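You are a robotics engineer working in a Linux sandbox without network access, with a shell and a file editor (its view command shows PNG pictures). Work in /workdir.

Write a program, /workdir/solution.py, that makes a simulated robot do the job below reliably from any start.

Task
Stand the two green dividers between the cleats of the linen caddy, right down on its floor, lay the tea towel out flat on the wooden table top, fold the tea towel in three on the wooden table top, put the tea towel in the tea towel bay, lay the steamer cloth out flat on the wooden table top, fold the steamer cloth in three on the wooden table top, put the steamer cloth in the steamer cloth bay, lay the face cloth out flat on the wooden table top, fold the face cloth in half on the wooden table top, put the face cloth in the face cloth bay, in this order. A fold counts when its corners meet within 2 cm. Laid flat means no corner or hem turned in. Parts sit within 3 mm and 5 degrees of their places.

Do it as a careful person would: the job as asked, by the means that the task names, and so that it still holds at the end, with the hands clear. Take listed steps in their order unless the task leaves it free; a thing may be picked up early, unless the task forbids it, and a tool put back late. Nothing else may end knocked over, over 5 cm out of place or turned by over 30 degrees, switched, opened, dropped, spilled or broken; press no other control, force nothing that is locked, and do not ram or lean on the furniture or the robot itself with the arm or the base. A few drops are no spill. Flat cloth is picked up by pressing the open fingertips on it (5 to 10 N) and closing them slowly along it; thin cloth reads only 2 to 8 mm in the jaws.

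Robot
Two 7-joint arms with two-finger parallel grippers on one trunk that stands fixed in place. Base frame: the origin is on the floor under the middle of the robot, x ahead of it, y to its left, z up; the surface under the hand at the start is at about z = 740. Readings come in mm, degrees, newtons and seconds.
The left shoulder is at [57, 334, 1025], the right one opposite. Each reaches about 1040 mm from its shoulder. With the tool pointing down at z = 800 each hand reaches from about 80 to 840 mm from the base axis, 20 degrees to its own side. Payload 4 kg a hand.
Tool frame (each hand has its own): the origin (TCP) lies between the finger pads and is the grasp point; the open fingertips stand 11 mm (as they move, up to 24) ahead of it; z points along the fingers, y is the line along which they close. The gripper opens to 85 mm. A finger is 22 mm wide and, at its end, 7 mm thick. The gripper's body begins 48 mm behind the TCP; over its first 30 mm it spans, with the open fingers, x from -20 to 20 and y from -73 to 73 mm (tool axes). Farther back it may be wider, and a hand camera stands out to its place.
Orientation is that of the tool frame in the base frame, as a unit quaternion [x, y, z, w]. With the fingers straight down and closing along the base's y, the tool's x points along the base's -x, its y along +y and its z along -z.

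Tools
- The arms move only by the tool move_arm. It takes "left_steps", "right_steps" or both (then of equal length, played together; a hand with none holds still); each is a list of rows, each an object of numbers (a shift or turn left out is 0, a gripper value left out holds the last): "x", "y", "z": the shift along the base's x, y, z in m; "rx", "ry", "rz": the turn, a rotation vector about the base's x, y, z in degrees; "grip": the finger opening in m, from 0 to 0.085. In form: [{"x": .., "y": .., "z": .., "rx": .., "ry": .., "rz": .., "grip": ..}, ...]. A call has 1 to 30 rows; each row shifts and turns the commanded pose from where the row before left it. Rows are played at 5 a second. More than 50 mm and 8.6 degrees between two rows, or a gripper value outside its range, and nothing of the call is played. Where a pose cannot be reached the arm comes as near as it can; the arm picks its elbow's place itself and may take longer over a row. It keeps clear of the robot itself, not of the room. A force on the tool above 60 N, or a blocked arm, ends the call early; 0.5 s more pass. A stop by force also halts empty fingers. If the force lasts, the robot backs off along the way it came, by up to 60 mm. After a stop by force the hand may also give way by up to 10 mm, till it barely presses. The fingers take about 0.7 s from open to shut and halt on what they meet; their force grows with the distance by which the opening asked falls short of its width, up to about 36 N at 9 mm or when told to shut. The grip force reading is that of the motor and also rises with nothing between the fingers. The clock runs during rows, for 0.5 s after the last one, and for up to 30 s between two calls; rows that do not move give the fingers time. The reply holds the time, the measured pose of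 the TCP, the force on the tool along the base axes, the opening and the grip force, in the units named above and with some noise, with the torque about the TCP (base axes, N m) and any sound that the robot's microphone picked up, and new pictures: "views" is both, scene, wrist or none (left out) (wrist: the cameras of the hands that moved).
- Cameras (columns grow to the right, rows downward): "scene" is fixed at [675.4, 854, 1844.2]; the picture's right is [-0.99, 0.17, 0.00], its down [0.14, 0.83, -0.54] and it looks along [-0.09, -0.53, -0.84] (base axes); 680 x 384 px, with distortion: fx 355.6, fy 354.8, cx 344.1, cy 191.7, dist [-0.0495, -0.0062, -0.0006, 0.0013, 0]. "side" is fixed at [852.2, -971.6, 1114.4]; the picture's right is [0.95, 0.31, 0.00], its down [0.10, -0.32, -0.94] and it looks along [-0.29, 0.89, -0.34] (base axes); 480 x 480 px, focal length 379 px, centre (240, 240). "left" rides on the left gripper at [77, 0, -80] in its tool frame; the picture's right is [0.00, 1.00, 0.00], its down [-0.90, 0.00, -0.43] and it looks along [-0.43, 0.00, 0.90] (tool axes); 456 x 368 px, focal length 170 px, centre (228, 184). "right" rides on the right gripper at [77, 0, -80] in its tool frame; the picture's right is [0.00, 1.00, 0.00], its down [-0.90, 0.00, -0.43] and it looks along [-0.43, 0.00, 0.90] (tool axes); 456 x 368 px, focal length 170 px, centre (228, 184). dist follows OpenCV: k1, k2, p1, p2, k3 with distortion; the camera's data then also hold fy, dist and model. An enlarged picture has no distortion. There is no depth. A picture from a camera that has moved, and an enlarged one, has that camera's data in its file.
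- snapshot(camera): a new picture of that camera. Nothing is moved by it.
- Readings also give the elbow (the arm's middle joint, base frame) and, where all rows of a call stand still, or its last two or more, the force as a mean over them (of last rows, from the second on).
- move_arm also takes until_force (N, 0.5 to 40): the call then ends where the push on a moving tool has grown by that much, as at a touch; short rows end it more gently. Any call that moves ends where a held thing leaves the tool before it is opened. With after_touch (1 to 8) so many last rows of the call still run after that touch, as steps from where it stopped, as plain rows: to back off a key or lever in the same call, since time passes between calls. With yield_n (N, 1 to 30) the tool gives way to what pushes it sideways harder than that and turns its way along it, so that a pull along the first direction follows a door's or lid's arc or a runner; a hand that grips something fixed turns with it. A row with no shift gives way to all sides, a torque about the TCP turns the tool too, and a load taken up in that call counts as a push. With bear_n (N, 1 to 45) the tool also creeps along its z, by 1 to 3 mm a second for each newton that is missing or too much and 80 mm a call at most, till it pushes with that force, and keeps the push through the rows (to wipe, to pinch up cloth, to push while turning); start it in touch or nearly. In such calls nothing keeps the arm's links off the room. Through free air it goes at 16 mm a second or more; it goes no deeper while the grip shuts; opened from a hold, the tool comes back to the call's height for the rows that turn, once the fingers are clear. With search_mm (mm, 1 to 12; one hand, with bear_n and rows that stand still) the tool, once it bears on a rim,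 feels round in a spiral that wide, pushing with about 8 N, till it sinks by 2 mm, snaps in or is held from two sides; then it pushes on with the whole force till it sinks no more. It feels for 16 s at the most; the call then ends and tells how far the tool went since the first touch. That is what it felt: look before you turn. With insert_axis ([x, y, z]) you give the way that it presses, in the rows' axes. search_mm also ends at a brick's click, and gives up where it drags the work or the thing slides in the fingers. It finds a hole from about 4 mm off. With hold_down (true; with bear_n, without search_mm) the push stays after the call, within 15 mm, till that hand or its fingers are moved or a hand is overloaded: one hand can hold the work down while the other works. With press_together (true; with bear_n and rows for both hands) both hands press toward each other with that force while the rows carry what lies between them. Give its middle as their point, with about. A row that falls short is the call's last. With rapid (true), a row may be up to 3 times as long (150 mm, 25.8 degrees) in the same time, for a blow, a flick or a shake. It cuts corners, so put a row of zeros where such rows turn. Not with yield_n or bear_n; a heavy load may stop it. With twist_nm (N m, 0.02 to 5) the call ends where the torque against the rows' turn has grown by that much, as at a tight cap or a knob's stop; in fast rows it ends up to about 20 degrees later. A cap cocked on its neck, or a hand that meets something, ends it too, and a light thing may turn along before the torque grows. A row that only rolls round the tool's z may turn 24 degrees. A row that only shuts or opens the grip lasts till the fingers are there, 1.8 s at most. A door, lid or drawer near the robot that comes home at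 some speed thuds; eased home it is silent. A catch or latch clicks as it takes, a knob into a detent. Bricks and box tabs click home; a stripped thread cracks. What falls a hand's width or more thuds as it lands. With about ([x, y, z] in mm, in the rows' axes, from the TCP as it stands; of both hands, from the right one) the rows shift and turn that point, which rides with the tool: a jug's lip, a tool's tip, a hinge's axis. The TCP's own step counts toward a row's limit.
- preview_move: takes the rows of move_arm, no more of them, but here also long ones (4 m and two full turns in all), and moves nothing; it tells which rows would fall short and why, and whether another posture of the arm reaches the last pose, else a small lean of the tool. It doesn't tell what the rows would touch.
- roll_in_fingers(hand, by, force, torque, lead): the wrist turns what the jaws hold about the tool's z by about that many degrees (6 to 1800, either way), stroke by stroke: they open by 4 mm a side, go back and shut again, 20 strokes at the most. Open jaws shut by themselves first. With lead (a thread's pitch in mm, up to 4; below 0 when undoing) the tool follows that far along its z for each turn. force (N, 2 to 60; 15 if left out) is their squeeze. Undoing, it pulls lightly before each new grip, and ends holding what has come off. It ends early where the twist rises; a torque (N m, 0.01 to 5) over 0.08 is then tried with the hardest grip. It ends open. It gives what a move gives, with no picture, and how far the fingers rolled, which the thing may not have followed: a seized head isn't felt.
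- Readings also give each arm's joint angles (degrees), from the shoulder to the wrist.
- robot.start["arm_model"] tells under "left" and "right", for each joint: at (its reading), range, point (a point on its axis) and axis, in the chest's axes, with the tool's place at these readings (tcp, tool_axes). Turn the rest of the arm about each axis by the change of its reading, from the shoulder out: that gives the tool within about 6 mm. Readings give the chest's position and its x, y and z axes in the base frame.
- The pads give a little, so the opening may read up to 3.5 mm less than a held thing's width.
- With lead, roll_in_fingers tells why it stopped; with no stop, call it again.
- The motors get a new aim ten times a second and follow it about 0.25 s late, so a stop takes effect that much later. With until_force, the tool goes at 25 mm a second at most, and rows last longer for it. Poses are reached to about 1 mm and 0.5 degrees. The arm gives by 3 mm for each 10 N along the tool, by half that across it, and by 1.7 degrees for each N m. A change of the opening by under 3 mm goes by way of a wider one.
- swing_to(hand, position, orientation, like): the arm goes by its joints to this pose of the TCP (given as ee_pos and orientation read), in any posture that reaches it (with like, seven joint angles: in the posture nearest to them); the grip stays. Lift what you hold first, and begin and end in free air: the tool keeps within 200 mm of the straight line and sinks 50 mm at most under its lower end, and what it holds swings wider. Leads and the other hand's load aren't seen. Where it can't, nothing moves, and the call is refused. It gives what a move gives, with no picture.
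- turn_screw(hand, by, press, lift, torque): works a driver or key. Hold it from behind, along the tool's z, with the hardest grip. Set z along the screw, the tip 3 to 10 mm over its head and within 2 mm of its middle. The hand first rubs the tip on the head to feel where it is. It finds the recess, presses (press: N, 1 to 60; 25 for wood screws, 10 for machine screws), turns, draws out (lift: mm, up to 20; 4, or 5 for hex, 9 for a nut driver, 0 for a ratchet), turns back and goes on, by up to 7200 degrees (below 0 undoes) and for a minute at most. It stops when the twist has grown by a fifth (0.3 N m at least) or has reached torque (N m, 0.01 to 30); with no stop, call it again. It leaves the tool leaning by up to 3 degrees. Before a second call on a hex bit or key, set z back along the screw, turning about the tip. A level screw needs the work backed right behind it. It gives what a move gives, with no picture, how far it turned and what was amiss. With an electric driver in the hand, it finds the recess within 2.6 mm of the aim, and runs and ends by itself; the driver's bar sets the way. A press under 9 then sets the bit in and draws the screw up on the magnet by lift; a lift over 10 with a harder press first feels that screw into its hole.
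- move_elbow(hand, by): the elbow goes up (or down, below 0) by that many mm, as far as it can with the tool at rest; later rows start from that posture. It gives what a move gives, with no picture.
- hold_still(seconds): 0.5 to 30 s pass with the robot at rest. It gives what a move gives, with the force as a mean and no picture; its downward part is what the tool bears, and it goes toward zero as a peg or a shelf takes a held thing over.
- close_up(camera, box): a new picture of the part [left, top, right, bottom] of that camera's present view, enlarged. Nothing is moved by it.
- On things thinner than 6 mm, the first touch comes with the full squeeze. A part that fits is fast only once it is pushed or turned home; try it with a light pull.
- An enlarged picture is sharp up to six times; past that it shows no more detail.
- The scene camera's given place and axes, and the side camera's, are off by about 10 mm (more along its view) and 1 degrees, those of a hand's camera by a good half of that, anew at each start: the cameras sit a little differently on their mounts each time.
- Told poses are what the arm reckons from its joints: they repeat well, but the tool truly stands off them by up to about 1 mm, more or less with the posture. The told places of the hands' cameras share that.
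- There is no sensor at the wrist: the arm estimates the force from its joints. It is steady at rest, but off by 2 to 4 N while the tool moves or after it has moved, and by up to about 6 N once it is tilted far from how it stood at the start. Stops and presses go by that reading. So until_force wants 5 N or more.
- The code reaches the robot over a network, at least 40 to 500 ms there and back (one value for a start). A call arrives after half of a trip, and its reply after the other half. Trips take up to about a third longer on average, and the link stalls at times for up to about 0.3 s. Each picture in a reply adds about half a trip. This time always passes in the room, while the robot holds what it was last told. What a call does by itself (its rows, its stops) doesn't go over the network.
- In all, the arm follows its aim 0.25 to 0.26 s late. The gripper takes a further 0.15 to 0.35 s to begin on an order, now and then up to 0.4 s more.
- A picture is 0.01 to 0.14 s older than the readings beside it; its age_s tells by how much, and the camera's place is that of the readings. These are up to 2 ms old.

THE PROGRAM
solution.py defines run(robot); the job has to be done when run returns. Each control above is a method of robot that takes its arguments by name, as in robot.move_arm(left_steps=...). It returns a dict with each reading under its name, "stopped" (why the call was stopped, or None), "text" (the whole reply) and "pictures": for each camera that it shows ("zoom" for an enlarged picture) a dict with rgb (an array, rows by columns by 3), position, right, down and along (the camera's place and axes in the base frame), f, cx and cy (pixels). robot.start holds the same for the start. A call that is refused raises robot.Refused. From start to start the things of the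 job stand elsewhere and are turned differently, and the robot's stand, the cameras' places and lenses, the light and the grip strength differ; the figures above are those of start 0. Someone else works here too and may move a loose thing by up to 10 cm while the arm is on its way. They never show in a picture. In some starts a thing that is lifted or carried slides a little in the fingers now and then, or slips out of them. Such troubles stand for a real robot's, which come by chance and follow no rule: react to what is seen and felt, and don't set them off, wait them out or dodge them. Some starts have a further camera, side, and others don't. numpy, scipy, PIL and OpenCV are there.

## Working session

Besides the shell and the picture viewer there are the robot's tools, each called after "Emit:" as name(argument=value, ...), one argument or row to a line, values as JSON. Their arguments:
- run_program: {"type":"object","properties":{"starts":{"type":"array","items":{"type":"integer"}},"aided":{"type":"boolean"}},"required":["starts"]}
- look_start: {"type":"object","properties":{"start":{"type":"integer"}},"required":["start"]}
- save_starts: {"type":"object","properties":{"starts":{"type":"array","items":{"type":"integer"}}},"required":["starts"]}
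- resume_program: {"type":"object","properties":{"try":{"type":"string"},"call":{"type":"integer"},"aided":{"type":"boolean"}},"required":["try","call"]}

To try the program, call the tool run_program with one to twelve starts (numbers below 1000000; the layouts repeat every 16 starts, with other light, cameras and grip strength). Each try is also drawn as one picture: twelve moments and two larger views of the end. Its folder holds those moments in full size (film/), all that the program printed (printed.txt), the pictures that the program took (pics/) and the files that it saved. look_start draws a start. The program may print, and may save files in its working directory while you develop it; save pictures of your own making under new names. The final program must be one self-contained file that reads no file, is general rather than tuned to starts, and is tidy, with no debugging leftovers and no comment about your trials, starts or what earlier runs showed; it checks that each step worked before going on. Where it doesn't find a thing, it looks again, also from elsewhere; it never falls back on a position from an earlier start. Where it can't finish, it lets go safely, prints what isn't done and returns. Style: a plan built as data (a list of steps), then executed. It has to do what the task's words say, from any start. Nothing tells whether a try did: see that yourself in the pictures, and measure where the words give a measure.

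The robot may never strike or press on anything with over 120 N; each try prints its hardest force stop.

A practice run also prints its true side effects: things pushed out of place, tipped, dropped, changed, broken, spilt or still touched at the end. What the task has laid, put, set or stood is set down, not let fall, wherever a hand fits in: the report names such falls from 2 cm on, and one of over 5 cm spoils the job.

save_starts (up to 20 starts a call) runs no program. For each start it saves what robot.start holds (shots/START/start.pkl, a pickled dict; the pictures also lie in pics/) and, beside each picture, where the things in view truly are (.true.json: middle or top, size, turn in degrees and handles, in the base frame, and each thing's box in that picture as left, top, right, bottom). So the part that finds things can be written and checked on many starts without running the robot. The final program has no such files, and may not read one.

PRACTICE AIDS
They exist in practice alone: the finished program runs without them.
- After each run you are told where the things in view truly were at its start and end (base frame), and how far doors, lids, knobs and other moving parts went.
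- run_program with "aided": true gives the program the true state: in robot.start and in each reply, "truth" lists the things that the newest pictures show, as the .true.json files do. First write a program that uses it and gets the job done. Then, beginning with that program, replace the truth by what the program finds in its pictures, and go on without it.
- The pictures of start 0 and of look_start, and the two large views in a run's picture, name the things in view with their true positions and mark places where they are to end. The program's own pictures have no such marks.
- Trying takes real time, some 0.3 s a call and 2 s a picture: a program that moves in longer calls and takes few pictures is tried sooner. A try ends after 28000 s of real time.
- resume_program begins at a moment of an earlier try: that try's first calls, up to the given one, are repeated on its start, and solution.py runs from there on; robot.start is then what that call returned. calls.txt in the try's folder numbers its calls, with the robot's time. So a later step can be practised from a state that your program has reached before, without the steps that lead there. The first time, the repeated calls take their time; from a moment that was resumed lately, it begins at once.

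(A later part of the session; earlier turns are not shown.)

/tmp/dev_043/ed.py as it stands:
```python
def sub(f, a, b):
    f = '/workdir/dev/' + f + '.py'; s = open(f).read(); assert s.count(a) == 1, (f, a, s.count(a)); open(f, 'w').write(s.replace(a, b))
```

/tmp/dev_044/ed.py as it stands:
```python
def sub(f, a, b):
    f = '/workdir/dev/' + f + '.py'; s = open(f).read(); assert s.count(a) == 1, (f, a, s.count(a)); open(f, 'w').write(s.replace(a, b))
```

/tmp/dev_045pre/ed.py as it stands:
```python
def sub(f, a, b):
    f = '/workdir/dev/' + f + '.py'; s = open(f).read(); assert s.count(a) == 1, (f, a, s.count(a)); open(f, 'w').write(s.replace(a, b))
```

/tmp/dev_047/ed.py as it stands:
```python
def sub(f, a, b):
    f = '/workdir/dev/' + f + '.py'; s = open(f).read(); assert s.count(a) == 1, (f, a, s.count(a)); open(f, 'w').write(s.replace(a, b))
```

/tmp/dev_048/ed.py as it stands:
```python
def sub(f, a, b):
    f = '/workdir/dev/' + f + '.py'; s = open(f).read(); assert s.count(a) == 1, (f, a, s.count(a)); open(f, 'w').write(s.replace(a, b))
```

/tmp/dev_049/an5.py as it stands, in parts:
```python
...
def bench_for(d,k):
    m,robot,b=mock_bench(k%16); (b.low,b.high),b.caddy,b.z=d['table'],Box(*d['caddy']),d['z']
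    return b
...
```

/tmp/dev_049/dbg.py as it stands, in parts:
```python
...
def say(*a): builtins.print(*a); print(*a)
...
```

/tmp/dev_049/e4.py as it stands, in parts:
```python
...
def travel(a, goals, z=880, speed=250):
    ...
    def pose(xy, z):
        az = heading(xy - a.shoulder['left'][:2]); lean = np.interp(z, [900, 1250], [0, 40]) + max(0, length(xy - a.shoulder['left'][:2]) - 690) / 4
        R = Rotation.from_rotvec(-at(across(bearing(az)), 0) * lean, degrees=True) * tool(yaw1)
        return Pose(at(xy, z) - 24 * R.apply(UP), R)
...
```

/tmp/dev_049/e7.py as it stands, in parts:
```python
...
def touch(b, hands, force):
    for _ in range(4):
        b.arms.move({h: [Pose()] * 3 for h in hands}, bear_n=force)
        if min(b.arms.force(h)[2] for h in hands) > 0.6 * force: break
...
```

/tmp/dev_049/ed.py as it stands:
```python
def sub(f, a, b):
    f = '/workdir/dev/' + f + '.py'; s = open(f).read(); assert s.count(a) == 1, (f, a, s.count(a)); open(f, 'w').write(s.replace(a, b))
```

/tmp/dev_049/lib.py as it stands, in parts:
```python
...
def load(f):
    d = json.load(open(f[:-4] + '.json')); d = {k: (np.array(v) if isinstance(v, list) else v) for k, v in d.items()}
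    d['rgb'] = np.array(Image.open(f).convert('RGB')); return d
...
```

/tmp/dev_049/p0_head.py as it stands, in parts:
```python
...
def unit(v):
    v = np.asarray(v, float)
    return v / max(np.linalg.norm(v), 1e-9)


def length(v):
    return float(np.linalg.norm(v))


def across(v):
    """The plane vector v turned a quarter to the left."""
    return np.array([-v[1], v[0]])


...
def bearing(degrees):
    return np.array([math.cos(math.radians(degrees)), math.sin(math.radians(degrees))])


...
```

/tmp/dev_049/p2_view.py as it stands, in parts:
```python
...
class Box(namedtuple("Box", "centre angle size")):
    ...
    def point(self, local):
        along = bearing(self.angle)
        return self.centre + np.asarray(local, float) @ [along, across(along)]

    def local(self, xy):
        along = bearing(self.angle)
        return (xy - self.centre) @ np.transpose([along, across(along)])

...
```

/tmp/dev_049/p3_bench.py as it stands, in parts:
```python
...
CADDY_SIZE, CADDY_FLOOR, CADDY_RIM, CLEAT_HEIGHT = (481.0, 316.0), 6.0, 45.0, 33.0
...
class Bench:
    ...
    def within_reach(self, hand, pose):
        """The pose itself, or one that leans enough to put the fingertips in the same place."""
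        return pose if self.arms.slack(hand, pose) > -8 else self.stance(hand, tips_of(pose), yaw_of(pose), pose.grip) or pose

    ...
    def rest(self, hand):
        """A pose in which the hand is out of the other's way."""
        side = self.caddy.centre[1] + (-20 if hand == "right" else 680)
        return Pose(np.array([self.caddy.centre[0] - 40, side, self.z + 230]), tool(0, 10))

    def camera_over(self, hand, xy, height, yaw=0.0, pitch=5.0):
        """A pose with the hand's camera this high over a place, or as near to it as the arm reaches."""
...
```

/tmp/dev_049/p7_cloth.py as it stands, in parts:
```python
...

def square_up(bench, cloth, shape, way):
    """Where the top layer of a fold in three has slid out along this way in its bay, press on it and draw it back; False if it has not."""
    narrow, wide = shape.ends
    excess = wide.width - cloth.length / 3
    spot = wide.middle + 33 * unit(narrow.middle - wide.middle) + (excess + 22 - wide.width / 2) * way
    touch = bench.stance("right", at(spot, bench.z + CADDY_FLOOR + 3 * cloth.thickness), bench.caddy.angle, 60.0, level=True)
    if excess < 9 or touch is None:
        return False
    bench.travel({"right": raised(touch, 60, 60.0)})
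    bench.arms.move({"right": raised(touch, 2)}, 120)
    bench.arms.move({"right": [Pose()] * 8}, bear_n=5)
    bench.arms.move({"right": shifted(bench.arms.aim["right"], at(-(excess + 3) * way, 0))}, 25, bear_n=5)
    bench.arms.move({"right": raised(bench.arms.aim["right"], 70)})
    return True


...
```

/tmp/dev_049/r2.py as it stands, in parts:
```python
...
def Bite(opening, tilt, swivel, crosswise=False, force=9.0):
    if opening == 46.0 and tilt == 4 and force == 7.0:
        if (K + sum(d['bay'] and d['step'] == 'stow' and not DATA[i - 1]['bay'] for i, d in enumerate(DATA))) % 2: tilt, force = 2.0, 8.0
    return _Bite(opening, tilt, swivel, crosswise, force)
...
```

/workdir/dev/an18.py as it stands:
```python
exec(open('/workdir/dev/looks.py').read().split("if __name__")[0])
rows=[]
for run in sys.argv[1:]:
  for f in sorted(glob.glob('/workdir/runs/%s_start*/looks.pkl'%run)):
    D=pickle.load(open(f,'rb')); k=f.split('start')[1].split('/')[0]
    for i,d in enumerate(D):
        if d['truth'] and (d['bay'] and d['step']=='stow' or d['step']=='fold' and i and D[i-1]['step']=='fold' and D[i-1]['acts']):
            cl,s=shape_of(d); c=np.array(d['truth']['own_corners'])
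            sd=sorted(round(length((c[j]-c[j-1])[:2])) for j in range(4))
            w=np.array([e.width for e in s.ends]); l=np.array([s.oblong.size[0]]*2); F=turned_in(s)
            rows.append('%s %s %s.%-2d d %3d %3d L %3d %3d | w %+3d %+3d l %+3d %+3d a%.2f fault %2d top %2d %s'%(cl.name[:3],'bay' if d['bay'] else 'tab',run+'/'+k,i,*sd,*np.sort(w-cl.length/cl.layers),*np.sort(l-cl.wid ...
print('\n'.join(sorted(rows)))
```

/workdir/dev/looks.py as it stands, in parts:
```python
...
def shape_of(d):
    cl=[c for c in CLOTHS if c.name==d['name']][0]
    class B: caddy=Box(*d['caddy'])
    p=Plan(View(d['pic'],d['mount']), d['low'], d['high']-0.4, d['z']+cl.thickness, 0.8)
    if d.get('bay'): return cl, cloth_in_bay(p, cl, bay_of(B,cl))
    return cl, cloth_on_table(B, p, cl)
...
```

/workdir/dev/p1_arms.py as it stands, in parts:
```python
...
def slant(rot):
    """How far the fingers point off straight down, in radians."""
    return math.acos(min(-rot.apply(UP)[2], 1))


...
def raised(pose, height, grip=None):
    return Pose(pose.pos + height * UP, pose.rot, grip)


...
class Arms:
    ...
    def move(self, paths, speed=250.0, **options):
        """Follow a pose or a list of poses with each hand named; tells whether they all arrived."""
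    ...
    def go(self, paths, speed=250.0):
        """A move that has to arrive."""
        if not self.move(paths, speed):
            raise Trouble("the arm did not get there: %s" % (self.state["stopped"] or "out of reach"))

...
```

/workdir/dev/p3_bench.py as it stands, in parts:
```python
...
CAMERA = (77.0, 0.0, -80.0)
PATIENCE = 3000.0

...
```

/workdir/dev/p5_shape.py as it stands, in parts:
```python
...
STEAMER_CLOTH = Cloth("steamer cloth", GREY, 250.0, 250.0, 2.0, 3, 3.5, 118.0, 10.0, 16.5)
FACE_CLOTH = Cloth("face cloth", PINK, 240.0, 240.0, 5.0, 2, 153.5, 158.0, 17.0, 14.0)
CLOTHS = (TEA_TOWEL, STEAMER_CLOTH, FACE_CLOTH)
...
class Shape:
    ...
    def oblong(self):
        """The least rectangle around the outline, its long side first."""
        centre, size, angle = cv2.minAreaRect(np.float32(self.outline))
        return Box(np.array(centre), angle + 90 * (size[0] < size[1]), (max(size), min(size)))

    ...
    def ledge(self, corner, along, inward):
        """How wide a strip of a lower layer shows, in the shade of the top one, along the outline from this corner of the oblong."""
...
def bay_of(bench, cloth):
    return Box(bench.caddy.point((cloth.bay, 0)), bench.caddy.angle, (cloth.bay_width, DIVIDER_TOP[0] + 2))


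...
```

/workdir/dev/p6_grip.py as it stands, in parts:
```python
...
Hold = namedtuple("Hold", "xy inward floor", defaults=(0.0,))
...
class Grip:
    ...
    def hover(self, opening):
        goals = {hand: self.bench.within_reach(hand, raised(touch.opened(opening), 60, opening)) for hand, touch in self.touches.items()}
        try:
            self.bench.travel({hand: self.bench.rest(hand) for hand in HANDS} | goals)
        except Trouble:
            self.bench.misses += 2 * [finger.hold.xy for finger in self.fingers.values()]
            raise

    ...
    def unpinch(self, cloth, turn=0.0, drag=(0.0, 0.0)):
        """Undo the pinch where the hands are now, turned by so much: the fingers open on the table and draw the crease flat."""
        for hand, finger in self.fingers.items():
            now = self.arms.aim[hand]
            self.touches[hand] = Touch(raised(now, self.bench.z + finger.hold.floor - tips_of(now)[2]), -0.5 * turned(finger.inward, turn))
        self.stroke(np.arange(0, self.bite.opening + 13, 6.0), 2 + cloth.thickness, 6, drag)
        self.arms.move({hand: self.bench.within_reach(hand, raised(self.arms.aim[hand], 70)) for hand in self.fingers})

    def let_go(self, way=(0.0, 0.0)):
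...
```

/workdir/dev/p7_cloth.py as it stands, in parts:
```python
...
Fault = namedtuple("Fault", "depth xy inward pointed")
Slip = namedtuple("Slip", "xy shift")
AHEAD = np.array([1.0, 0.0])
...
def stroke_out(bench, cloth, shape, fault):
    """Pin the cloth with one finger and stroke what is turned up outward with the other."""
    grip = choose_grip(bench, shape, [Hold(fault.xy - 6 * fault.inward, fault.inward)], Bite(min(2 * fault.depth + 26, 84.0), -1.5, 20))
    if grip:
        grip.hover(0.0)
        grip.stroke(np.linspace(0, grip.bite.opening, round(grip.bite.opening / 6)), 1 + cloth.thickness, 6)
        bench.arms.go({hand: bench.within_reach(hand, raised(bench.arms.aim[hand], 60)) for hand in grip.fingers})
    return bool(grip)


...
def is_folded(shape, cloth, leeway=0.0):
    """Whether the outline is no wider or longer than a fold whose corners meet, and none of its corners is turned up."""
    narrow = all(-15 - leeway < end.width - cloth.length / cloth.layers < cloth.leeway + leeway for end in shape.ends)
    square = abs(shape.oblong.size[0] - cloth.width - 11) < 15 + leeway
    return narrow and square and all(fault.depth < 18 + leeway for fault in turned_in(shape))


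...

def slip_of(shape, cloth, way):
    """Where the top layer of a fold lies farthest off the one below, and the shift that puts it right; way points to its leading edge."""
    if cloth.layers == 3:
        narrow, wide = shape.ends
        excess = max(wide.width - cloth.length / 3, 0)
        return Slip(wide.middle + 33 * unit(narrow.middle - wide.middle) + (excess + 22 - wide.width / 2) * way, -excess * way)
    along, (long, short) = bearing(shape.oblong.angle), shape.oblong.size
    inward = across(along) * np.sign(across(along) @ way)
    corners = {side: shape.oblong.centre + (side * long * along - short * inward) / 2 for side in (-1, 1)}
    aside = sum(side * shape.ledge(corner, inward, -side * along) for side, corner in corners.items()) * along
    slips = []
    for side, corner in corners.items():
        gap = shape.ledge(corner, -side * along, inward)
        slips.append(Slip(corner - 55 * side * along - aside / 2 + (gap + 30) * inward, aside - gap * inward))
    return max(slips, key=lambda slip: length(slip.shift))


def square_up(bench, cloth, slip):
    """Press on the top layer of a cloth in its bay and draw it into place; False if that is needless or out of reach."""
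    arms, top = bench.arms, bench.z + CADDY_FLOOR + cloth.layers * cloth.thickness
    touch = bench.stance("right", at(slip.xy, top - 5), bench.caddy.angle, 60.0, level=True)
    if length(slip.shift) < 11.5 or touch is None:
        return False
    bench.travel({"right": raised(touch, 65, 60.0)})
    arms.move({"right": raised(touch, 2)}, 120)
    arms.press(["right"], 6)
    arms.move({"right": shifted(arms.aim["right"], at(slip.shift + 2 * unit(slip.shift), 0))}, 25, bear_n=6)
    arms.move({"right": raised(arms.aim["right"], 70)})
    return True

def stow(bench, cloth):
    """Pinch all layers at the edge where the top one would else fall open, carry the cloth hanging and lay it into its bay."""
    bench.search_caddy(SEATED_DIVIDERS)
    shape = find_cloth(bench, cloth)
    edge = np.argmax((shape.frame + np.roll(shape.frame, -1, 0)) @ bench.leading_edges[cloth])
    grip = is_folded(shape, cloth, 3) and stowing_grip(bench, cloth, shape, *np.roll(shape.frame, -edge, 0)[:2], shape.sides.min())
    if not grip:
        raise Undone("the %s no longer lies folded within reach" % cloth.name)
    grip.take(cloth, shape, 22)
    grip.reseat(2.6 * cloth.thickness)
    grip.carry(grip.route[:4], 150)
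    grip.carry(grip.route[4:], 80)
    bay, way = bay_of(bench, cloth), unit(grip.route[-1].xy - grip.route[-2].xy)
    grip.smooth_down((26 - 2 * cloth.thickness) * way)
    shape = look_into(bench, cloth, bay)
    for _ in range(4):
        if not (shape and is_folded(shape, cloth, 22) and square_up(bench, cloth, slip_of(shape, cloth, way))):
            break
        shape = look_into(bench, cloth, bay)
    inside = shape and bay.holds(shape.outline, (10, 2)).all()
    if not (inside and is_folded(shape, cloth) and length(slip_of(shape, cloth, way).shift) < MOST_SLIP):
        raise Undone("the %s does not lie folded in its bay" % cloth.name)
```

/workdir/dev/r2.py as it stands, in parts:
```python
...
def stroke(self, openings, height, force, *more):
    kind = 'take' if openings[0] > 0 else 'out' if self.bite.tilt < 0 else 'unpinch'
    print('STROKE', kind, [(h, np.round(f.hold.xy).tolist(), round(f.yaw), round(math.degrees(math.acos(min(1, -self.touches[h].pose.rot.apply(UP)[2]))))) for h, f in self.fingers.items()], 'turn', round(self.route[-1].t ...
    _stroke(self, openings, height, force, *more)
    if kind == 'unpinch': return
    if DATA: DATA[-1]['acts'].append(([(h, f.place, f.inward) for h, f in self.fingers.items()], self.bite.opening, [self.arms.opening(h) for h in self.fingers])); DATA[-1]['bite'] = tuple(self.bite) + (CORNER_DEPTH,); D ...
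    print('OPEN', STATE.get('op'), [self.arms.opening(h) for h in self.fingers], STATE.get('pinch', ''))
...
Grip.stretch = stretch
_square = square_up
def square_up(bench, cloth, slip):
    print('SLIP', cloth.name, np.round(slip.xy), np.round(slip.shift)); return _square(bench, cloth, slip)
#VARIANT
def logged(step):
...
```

```bash
cd /workdir; python3 - <<'EOF'
exec(open('/workdir/dev/ed.py').read())
s=open('dev/p7_cloth.py').read()
a=s.index('def slip_of('); b=s.index('def stow(')
s=s[:a]+'''def slip_of(shape, cloth, way):
    """The hold at which the top layer of a fold lies farthest off, and the shift that puts it right; way points to the leading edge."""
    if cloth.layers == 3:
        narrow, wide = shape.ends
        excess = max(wide.width - cloth.length / 3, 0)
        return Slip(Hold(wide.middle + (excess + 22 - wide.width / 2) * way, unit(narrow.middle - wide.middle), CADDY_FLOOR), -excess * way)
    along, (long, short) = bearing(shape.oblong.angle), shape.oblong.size
    inward = across(along) * np.sign(across(along) @ way)
    corners = {side: shape.oblong.centre + (side * long * along - short * inward) / 2 for side in (-1, 1)}
    aside = sum(side * shape.ledge(corner, inward, -side * along) for side, corner in corners.items()) * along
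    slips = [Slip(Hold(corner - 36 * side * along + 24 * inward, inward, CADDY_FLOOR), aside - shape.ledge(corner, -side * along, inward) * inward)
             for side, corner in corners.items()]
    return max(slips, key=lambda slip: length(slip.shift))


def square_up(bench, cloth, shape, way):
    """Right a top layer that has slid in its bay: a thin one is drawn back, a thick one pinned and stroked out; False if there is no need."""
    hold, shift = slip_of(shape, cloth, way)
    openings, drag = ([60.0, 60.0], shift + 2 * unit(shift)) if cloth.layers == 3 else (np.linspace(42, 72, 6), (0.0, 0.0))
    grip = length(shift) > 11.5 and choose_grip(bench, shape, [hold], Bite(openings[-1], 0.0, 0))
    if grip:
        grip.hover(openings[0])
        grip.stroke(openings, 1 + cloth.layers * cloth.thickness, 6, drag)
        grip.withdraw()
    return bool(grip)


'''+s[b:]
open('dev/p7_cloth.py','w').write(s)
sub('p7_cloth','Slip = namedtuple("Slip", "xy shift")','Slip = namedtuple("Slip", "hold shift")')
sub('p7_cloth','square_up(bench, cloth, slip_of(shape, cloth, way))','square_up(bench, cloth, shape, way)')
sub('p7_cloth','''    for _ in range(4):
        if not (shape and is_folded(shape, cloth, 22)''','''    for _ in range(cloth.layers):
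        if not (shape and is_folded(shape, cloth, 22)''')
sub('p7_cloth','''        bench.arms.go({hand: bench.within_reach(hand, raised(bench.arms.aim[hand], 60)) for hand in grip.fingers})
''','''        grip.withdraw()
''')
sub('p7_cloth','all(-15 - leeway < end.width','all(-12 - leeway < end.width')
sub('p6_grip','''        self.arms.move({hand: self.bench.within_reach(hand, raised(self.arms.aim[hand], 70)) for hand in self.fingers})
''','''        self.withdraw()

    def withdraw(self):
        self.arms.move({hand: self.bench.within_reach(hand, raised(self.arms.aim[hand], 70)) for hand in self.fingers})
''')
sub('p5_shape','153.5, 158.0, 17.0, 14.0)','153.5, 158.0, 15.0, 14.0)')
s=open('dev/r2.py').read()
a=s.index("_square = square_up"); b=s.index("#VARIANT")
open('dev/r2.py','w').write(s[:a]+s[b:])
EOF
python3 dev/an18.py 048 049 | awk '$NF=="NO" && $2=="tab"' | cut -c1-100; echo; python3 dev/an18.py 048 049 | grep " tab " | awk '{print $1, $12}' | sort -k1,1 -k2,2n | awk '{if ($1!=p) print; p=$1}'
cat > /tmp/smoke5.py <<'EOF'
exec(open('/workdir/dev/an5.py').read().split("if __name__=='__main__':\n  for f")[0])
_slip=slip_of
for f in sorted(glob.glob('/workdir/runs/049_start*/looks.pkl')+glob.glob('/workdir/runs/050_start*/looks.pkl')):
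    D=pickle.load(open(f,'rb')); k=int(f.split('start')[1].split('/')[0]); out=[]
    for i,d in enumerate(D):
        if d['step']=='stow' and d['bay'] and not D[i-1]['bay']:
            cl,s=shape_of(d); b=bench_for(d,k); m=b.robot._r; m.mingap=m.minslack=1e9
            bay=bay_of(b,cl); b.travel({"left": b.rest("left"), "right": b.camera_over("right", bay.point((0, 30)), 360, bay.angle + 90, 2)})
            way=-bearing(bay.angle) if cl.layers==2 else bearing(bay.angle)
            slip_of=lambda *a: _slip(*a)._replace(shift=-15*way)
            t=m.st['clock']; G=[]
            _cg=choose_grip
            def choose_grip(*a): G.append(_cg(*a)); return G[-1]
            r=square_up(b,cl,s,way); choose_grip=_cg
            fg=r and list(G[0].fingers.values())[0]
            out.append('%s %s'%(cl.name[:3],r and '%s y%d sl%d gap%d sk%d t%d hold %s pin %s'%(fg.hand[0],fg.yaw,math.degrees(slant(fg.touch.pose.rot)),m.mingap,m.minslack,m.st['clock']-t,np.int32(bay.local(fg.hold.xy)),np.int32(bay.local(fg.place)))))
    say(k,' | '.join(out))
EOF
cd /tmp; python3 /tmp/smoke5.py
```

```text
ste tab 048/123.27 d 101 104 L 245 254 | w +18 +19 l +11 +11 a1.28 fault  0 top 16 NO
ste tab 049/132.20 d  87  99 L 245 248 | w  +8 +18 l +13 +13 a1.23 fault 12 top 18 NO
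ste tab 049/132.24 d  90 100 L 246 249 | w  +8 +17 l +14 +14 a1.22 fault 13 top 20 NO

fac +10
ste -6
tea -11
128 tea r y1 sl0 gap465 sk37 t8 hold [-29 114] pin [-27  54] | ste r y-2 sl0 gap554 sk27 t8 hold [ -30 -111] pin [-27 -51] | fac r y86 sl0 gap554 sk25 t7 hold [  29 -101] pin [-42 -97]
129 tea r y0 sl0 gap335 sk38 t8 hold [-41 106] pin [-41  46] | ste r y0 sl0 gap476 sk30 t8 hold [ -12 -109] pin [-12 -49] | fac r y90 sl0 gap476 sk22 t7 hold [ 25 -92] pin [-46 -92]
130 tea r y0 sl0 gap356 sk39 t8 hold [-37 109] pin [-37  49] | ste r y0 sl0 gap491 sk34 t8 hold [ -26 -103] pin [-26 -43] | fac r y91 sl0 gap491 sk20 t7 hold [ 37 -87] pin [-34 -89]
131 tea r y2 sl0 gap554 sk37 t8 hold [ -28 -113] pin [-31 -53] | ste r y-6 sl0 gap554 sk27 t8 hold [ -28 -119] pin [-22 -59]
132 tea r y2 sl0 gap466 sk37 t8 hold [-39 104] pin [-37  44] | ste r y1 sl0 gap553 sk27 t8 hold [ -13 -105] pin [-14 -45]
133 tea r y2 sl0 gap507 sk18 t8 hold [ -25 -105] pin [-28 -45]
134 tea r y0 sl0 gap554 sk37 t8 hold [ -41 -109] pin [-42 -49] | ste r y2 sl0 gap554 sk27 t8 hold [  -8 -102] pin [-11 -42] | fac r y-88 sl0 gap554 sk6 t11 hold [ 44 -92] pin [-27 -94]
135 tea r y-4 sl0 gap464 sk37 t8 hold [-19 115] pin [-24  55] | ste r y3 sl0 gap482 sk27 t8 hold [-18 105] pin [-15  45] | fac r y91 sl0 gap450 sk11 t8 hold [32 93] pin [-39  91]
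136 tea r y1 sl0 gap554 sk37 t8 hold [ -37 -110] pin [-39 -51] | ste r y2 sl0 gap554 sk27 t8 hold [ -25 -111] pin [-27 -51]
137 tea r y0 sl0 gap491 sk37 t8 hold [ -43 -105] pin [-42 -45] | ste r y9 sl0 gap470 sk26 t8 hold [-26 100] pin [-17  40]
138 tea r y0 sl0 gap437 sk10 t8 hold [-37 106] pin [-36  46] | ste r y-2 sl0 gap545 sk34 t8 hold [ -33 -117] pin [-29 -57]
139 tea r y-2 sl3 gap457 sk-2 t8 hold [ -41 -105] pin [-39 -45] | ste r y-2 sl0 gap492 sk34 t8 hold [ -21 -116] pin [-20 -56] | fac r y88 sl0 gap492 sk20 t7 hold [  26 -104] pin [ -45 -103]
141 fac r y90 sl0 gap534 sk12 t7 hold [ 29 -91] pin [-42 -92]
142 fac r y-91 sl0 gap554 sk0 t11 hold [ 29 -94] pin [-42 -93]
143 
144 fac r y-89 sl0 gap554 sk3 t11 hold [ 24 -91] pin [-47 -91]
145 fac r y87 sl0 gap476 sk23 t7 hold [ 31 -98] pin [-40 -96]
146 fac r y86 sl0 gap491 sk20 t7 hold [ 29 -92] pin [-42 -88]
147 
148 
149 fac r y90 sl0 gap533 sk13 t7 hold [ 36 -92] pin [-35 -93]
150 
151 fac r y-86 sl0 gap554 sk7 t11 hold [ 58 -88] pin [-13 -92]
```

```bash
cd /workdir; python3 - <<'EOF'
exec(open('/workdir/dev/ed.py').read())
sub('p7_cloth','all(-12 - leeway < end.width','all(-15 - leeway < end.width')
sub('p3_bench','PATIENCE = 3000.0','PATIENCE = 2300.0')
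EOF
awk 'length>132 {c++} END {print c}' dev/p[0-9]_*.py; awk 'length>132 {print FILENAME":"FNR": "$0}' dev/p[0-9]_*.py | sed 's/dev\///; s/\.py//'; which black autopep8 yapf ruff
```

```text
43
p2_view:5: HAND_OUTLINE = [(0.0, 0.66), (0.42, 0.66), (0.28, 0.42), (0.26, 0.12), (0.56, 0.12), (0.92, 0.42), (1.6, 0.62), (1.6, 1.3), (0.0, 1.3)]
p2_view:118:         """Shift and turn a box until its patches (middle, size) frame bright parts of the image; also tells the share of each side that fits."""
p2_view:129:             profiles = self.sample(cv2.GaussianBlur(image.astype(np.float32), (0, 0), 1.0), box.point(points[:, None] + steps[:, None] * normals[:, None]))
p2_view:147:     bare = [cv2.erode(np.uint8(morph(np.isin(p.classes, surface), cv2.MORPH_CLOSE, 2)), np.ones((2 * half + 15,) * 2), borderValue=0) for p in (one, other)]
p2_view:152:             fit = cv2.matchTemplate(grains[1][r - room:r + room, c - room:c + room], grains[0][r - half:r + half, c - half:c + half], cv2.TM_CCOEFF_NORMED)
p3_bench:10: SEATED_DIVIDERS = Marks(GREEN, CADDY_FLOOR + DIVIDER_HEIGHT, [(np.array([along, 0.0]), DIVIDER_TOP[::-1]) for along in SLOTS.values()])
p3_bench:181:         self.low, self.high = find_table([Plan(View(v.picture, self.mount[h]), *ROOM, self.z, 4.0) for h in HANDS for v in views[h]])
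p4_dividers:6:     """The green bars not yet seated, each as wide as it looks at the height of a standing divider's top; those in the caddy first."""
p4_dividers:63:         bench.travel({"right": bench.camera_over("right", aim.point((50, 0)), 305 + 35 * (attempt // 5) if bars else 420, aim.angle, 12)})
p4_dividers:87:     for roll, pitch in sorted(itertools.product(range(-12, 13, 4), range(-32, 33, 4)), key=lambda lean: 8 * abs(lean[0]) + abs(lean[1])):
p4_dividers:216:         steps = [shifted(pose, along * lengthwise + side * aside * sideways + (CLEAT_HEIGHT + height) * UP) for pose, along, aside, height in steps]
p4_dividers:225:         if green_share(view, [at(bench.caddy.point((SLOTS[slot] + aside, end * along)), z) for along in range(70, 145, 6) for aside in (-2, 2)]) < 0.4:
p5_shape:92:         """How wide a strip of a lower layer shows, in the shade of the top one, along the outline from this corner of the oblong."""
p5_shape:156:     """The shape of this cloth in the plan of a bay, without the shaded wood and the dim mirror images beside it; None if it is not there."""
p5_shape:178:     plan = Plan(view, np.maximum(view.eye[:2] - 190, bench.low + 6), np.minimum(view.eye[:2] + 190, bench.high - 6), shape.plan.z, 2.0)
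p6_grip:41:         other = (shape.plan.sample(np.isin(shape.plan.classes, (BLUE, PINK, GREY)), places[None])[0] > 0.5) & (shape.depth(places) < -5)
p6_grip:47:         return station.z < 10 and self.bench.stance(*place, level=True, pitch=self.pitch) or self.bench.stance(*place, pitch=self.pitch)
p6_grip:96:                 grips += [Grip(bench, fingers, route, route_cost + sum(costs)) for costs, fingers in (zip(*c) for c in itertools.product(*options))]
p6_grip:115:         goals = {hand: self.bench.within_reach(hand, raised(touch.opened(opening), 60, opening)) for hand, touch in self.touches.items()}
p6_grip:127:         paths = {hand: [Pose(arms.aim[hand].pos + touch.opened(opening).pos - touch.opened(openings[0]).pos + (k / 50, 0, 0), None, opening)
p6_grip:134:         if length(shape.centre - self.bench.doubted) > 4 and any(has_moved(self.bench, cloth, shape, hand, rise) for hand in self.fingers):
p6_grip:143:         missed = [finger.hold.xy for hand, finger in self.fingers.items() if not self.arms.holds(hand) or self.arms.opening(hand) < least]
p6_grip:154:             arms.move({hand: [raised(arms.aim[hand], -5), Pose(grip=arms.opening(hand) + 3.5), Pose(grip=0.0)] for hand in wedged}, 60)
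p6_grip:195:             self.touches[hand] = Touch(raised(now, self.bench.z + finger.hold.floor - tips_of(now)[2]), -0.5 * turned(finger.inward, turn))
p6_grip:205:         self.arms.move({hand: [Pose(grip=22.0), shifted(pose, at(way, 1)), shifted(pose, at(way, 70))] for hand, pose in now.items()}, 120)
p6_grip:213:             easing[hand] = [Pose(grip=2 * arms.opening(hand) + 8), Pose(), Pose(), shifted(between(now, leaning, 0.5), at(0.3 * way, 9)),
p7_cloth:89:             score = 2.1 * (cornerness(bench, a) + cornerness(bench, b)) + 1.6 * whole + 3 * behind + 1.5 * min(chord / cloth.width, 1)
p7_cloth:102:     held = [tips_of(bench.arms.aim[hand])[:2] - inset(cloth) * turned(finger.inward, end.turn) + drag for hand, finger in grip.fingers.items()]
p7_cloth:129:                       for cost, route in hang_routes(middle_of([hold], bite), turned(hold.inward, skew), lays or [lane(bench, cloth)])]
p7_cloth:166:     """The corners and hems at which the outline falls short of its frame, the deepest first; a corner that is only drawn in stays pointed."""
p7_cloth:182:     return np.abs(shape.size_errors(cloth.length, cloth.width)).max() < leeway and shape.area > (1 - leeway / 200) * cloth.length * cloth.width
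p7_cloth:194:     grip = choose_grip(bench, shape, [Hold(fault.xy - 6 * fault.inward, fault.inward)], Bite(min(2 * fault.depth + 26, 84.0), -1.5, 20))
p7_cloth:233:             holds = [Hold(corner + side * 18 * along + CORNER_DEPTH * across(along), across(along)) for corner, side in ((a, 1), (b, -1))]
p7_cloth:267:             grip = depth > 5 and choose_grip(bench, shape, [Hold(spot - 22 * way, way, CADDY_FLOOR)], Bite(44.0, 0.0, 0), [(0, route)])
p7_cloth:282:         in_the_way = [c for c in shapes if c is not cloth and area.holds(plan.places(shapes[c].mask), 20).sum() * plan.cell ** 2 > 800]
p7_cloth:319:             holds = [Hold(start + (end - start) / cloth.layers + side * aside - (ridge + CREASE_SHIFT) * way, way) for start, end, side in ((a, d, 1), (b, c, -1))]
p7_cloth:361:     """The grip that takes a folded cloth by its edge from a to b and draws it over a wall into its bay, so that all layers trail."""
p7_cloth:372:         down = [Station(wall + way * run, z, turn) for run, z in ((-26, top + hang + 30), (-26, top + hang - 20), (0.45 * hang, top + 0.5 * hang),
p7_cloth:373:                                                                   (0.9 * hang, CADDY_FLOOR + 0.35 * hang), ((cloth.bay_width - width) / 2 + hang + 3, CADDY_FLOOR + 9))]
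p7_cloth:379:     """The hold at which the top layer of a fold lies farthest off, and the shift that puts it right; way points to the leading edge."""
p7_cloth:383:         return Slip(Hold(wide.middle + (excess + 22 - wide.width / 2) * way, unit(narrow.middle - wide.middle), CADDY_FLOOR), -excess * way)
p7_cloth:388:     slips = [Slip(Hold(corner - 36 * side * along + 24 * inward, inward, CADDY_FLOOR), aside - shape.ledge(corner, -side * along, inward) * inward)
p7_cloth:394:     """Right a top layer that has slid in its bay: a thin one is drawn back, a thick one pinned and stroked out; False if there is no need."""which: no black in (/usr/local/sbin:/usr/local/bin:/usr/sbin:/usr/bin:/sbin:/bin)
which: no autopep8 in (/usr/local/sbin:/usr/local/bin:/usr/sbin:/usr/bin:/sbin:/bin)
which: no yapf in (/usr/local/sbin:/usr/local/bin:/usr/sbin:/usr/bin:/sbin:/bin)
which: no ruff in (/usr/local/sbin:/usr/local/bin:/usr/sbin:/usr/bin:/sbin:/bin)
```

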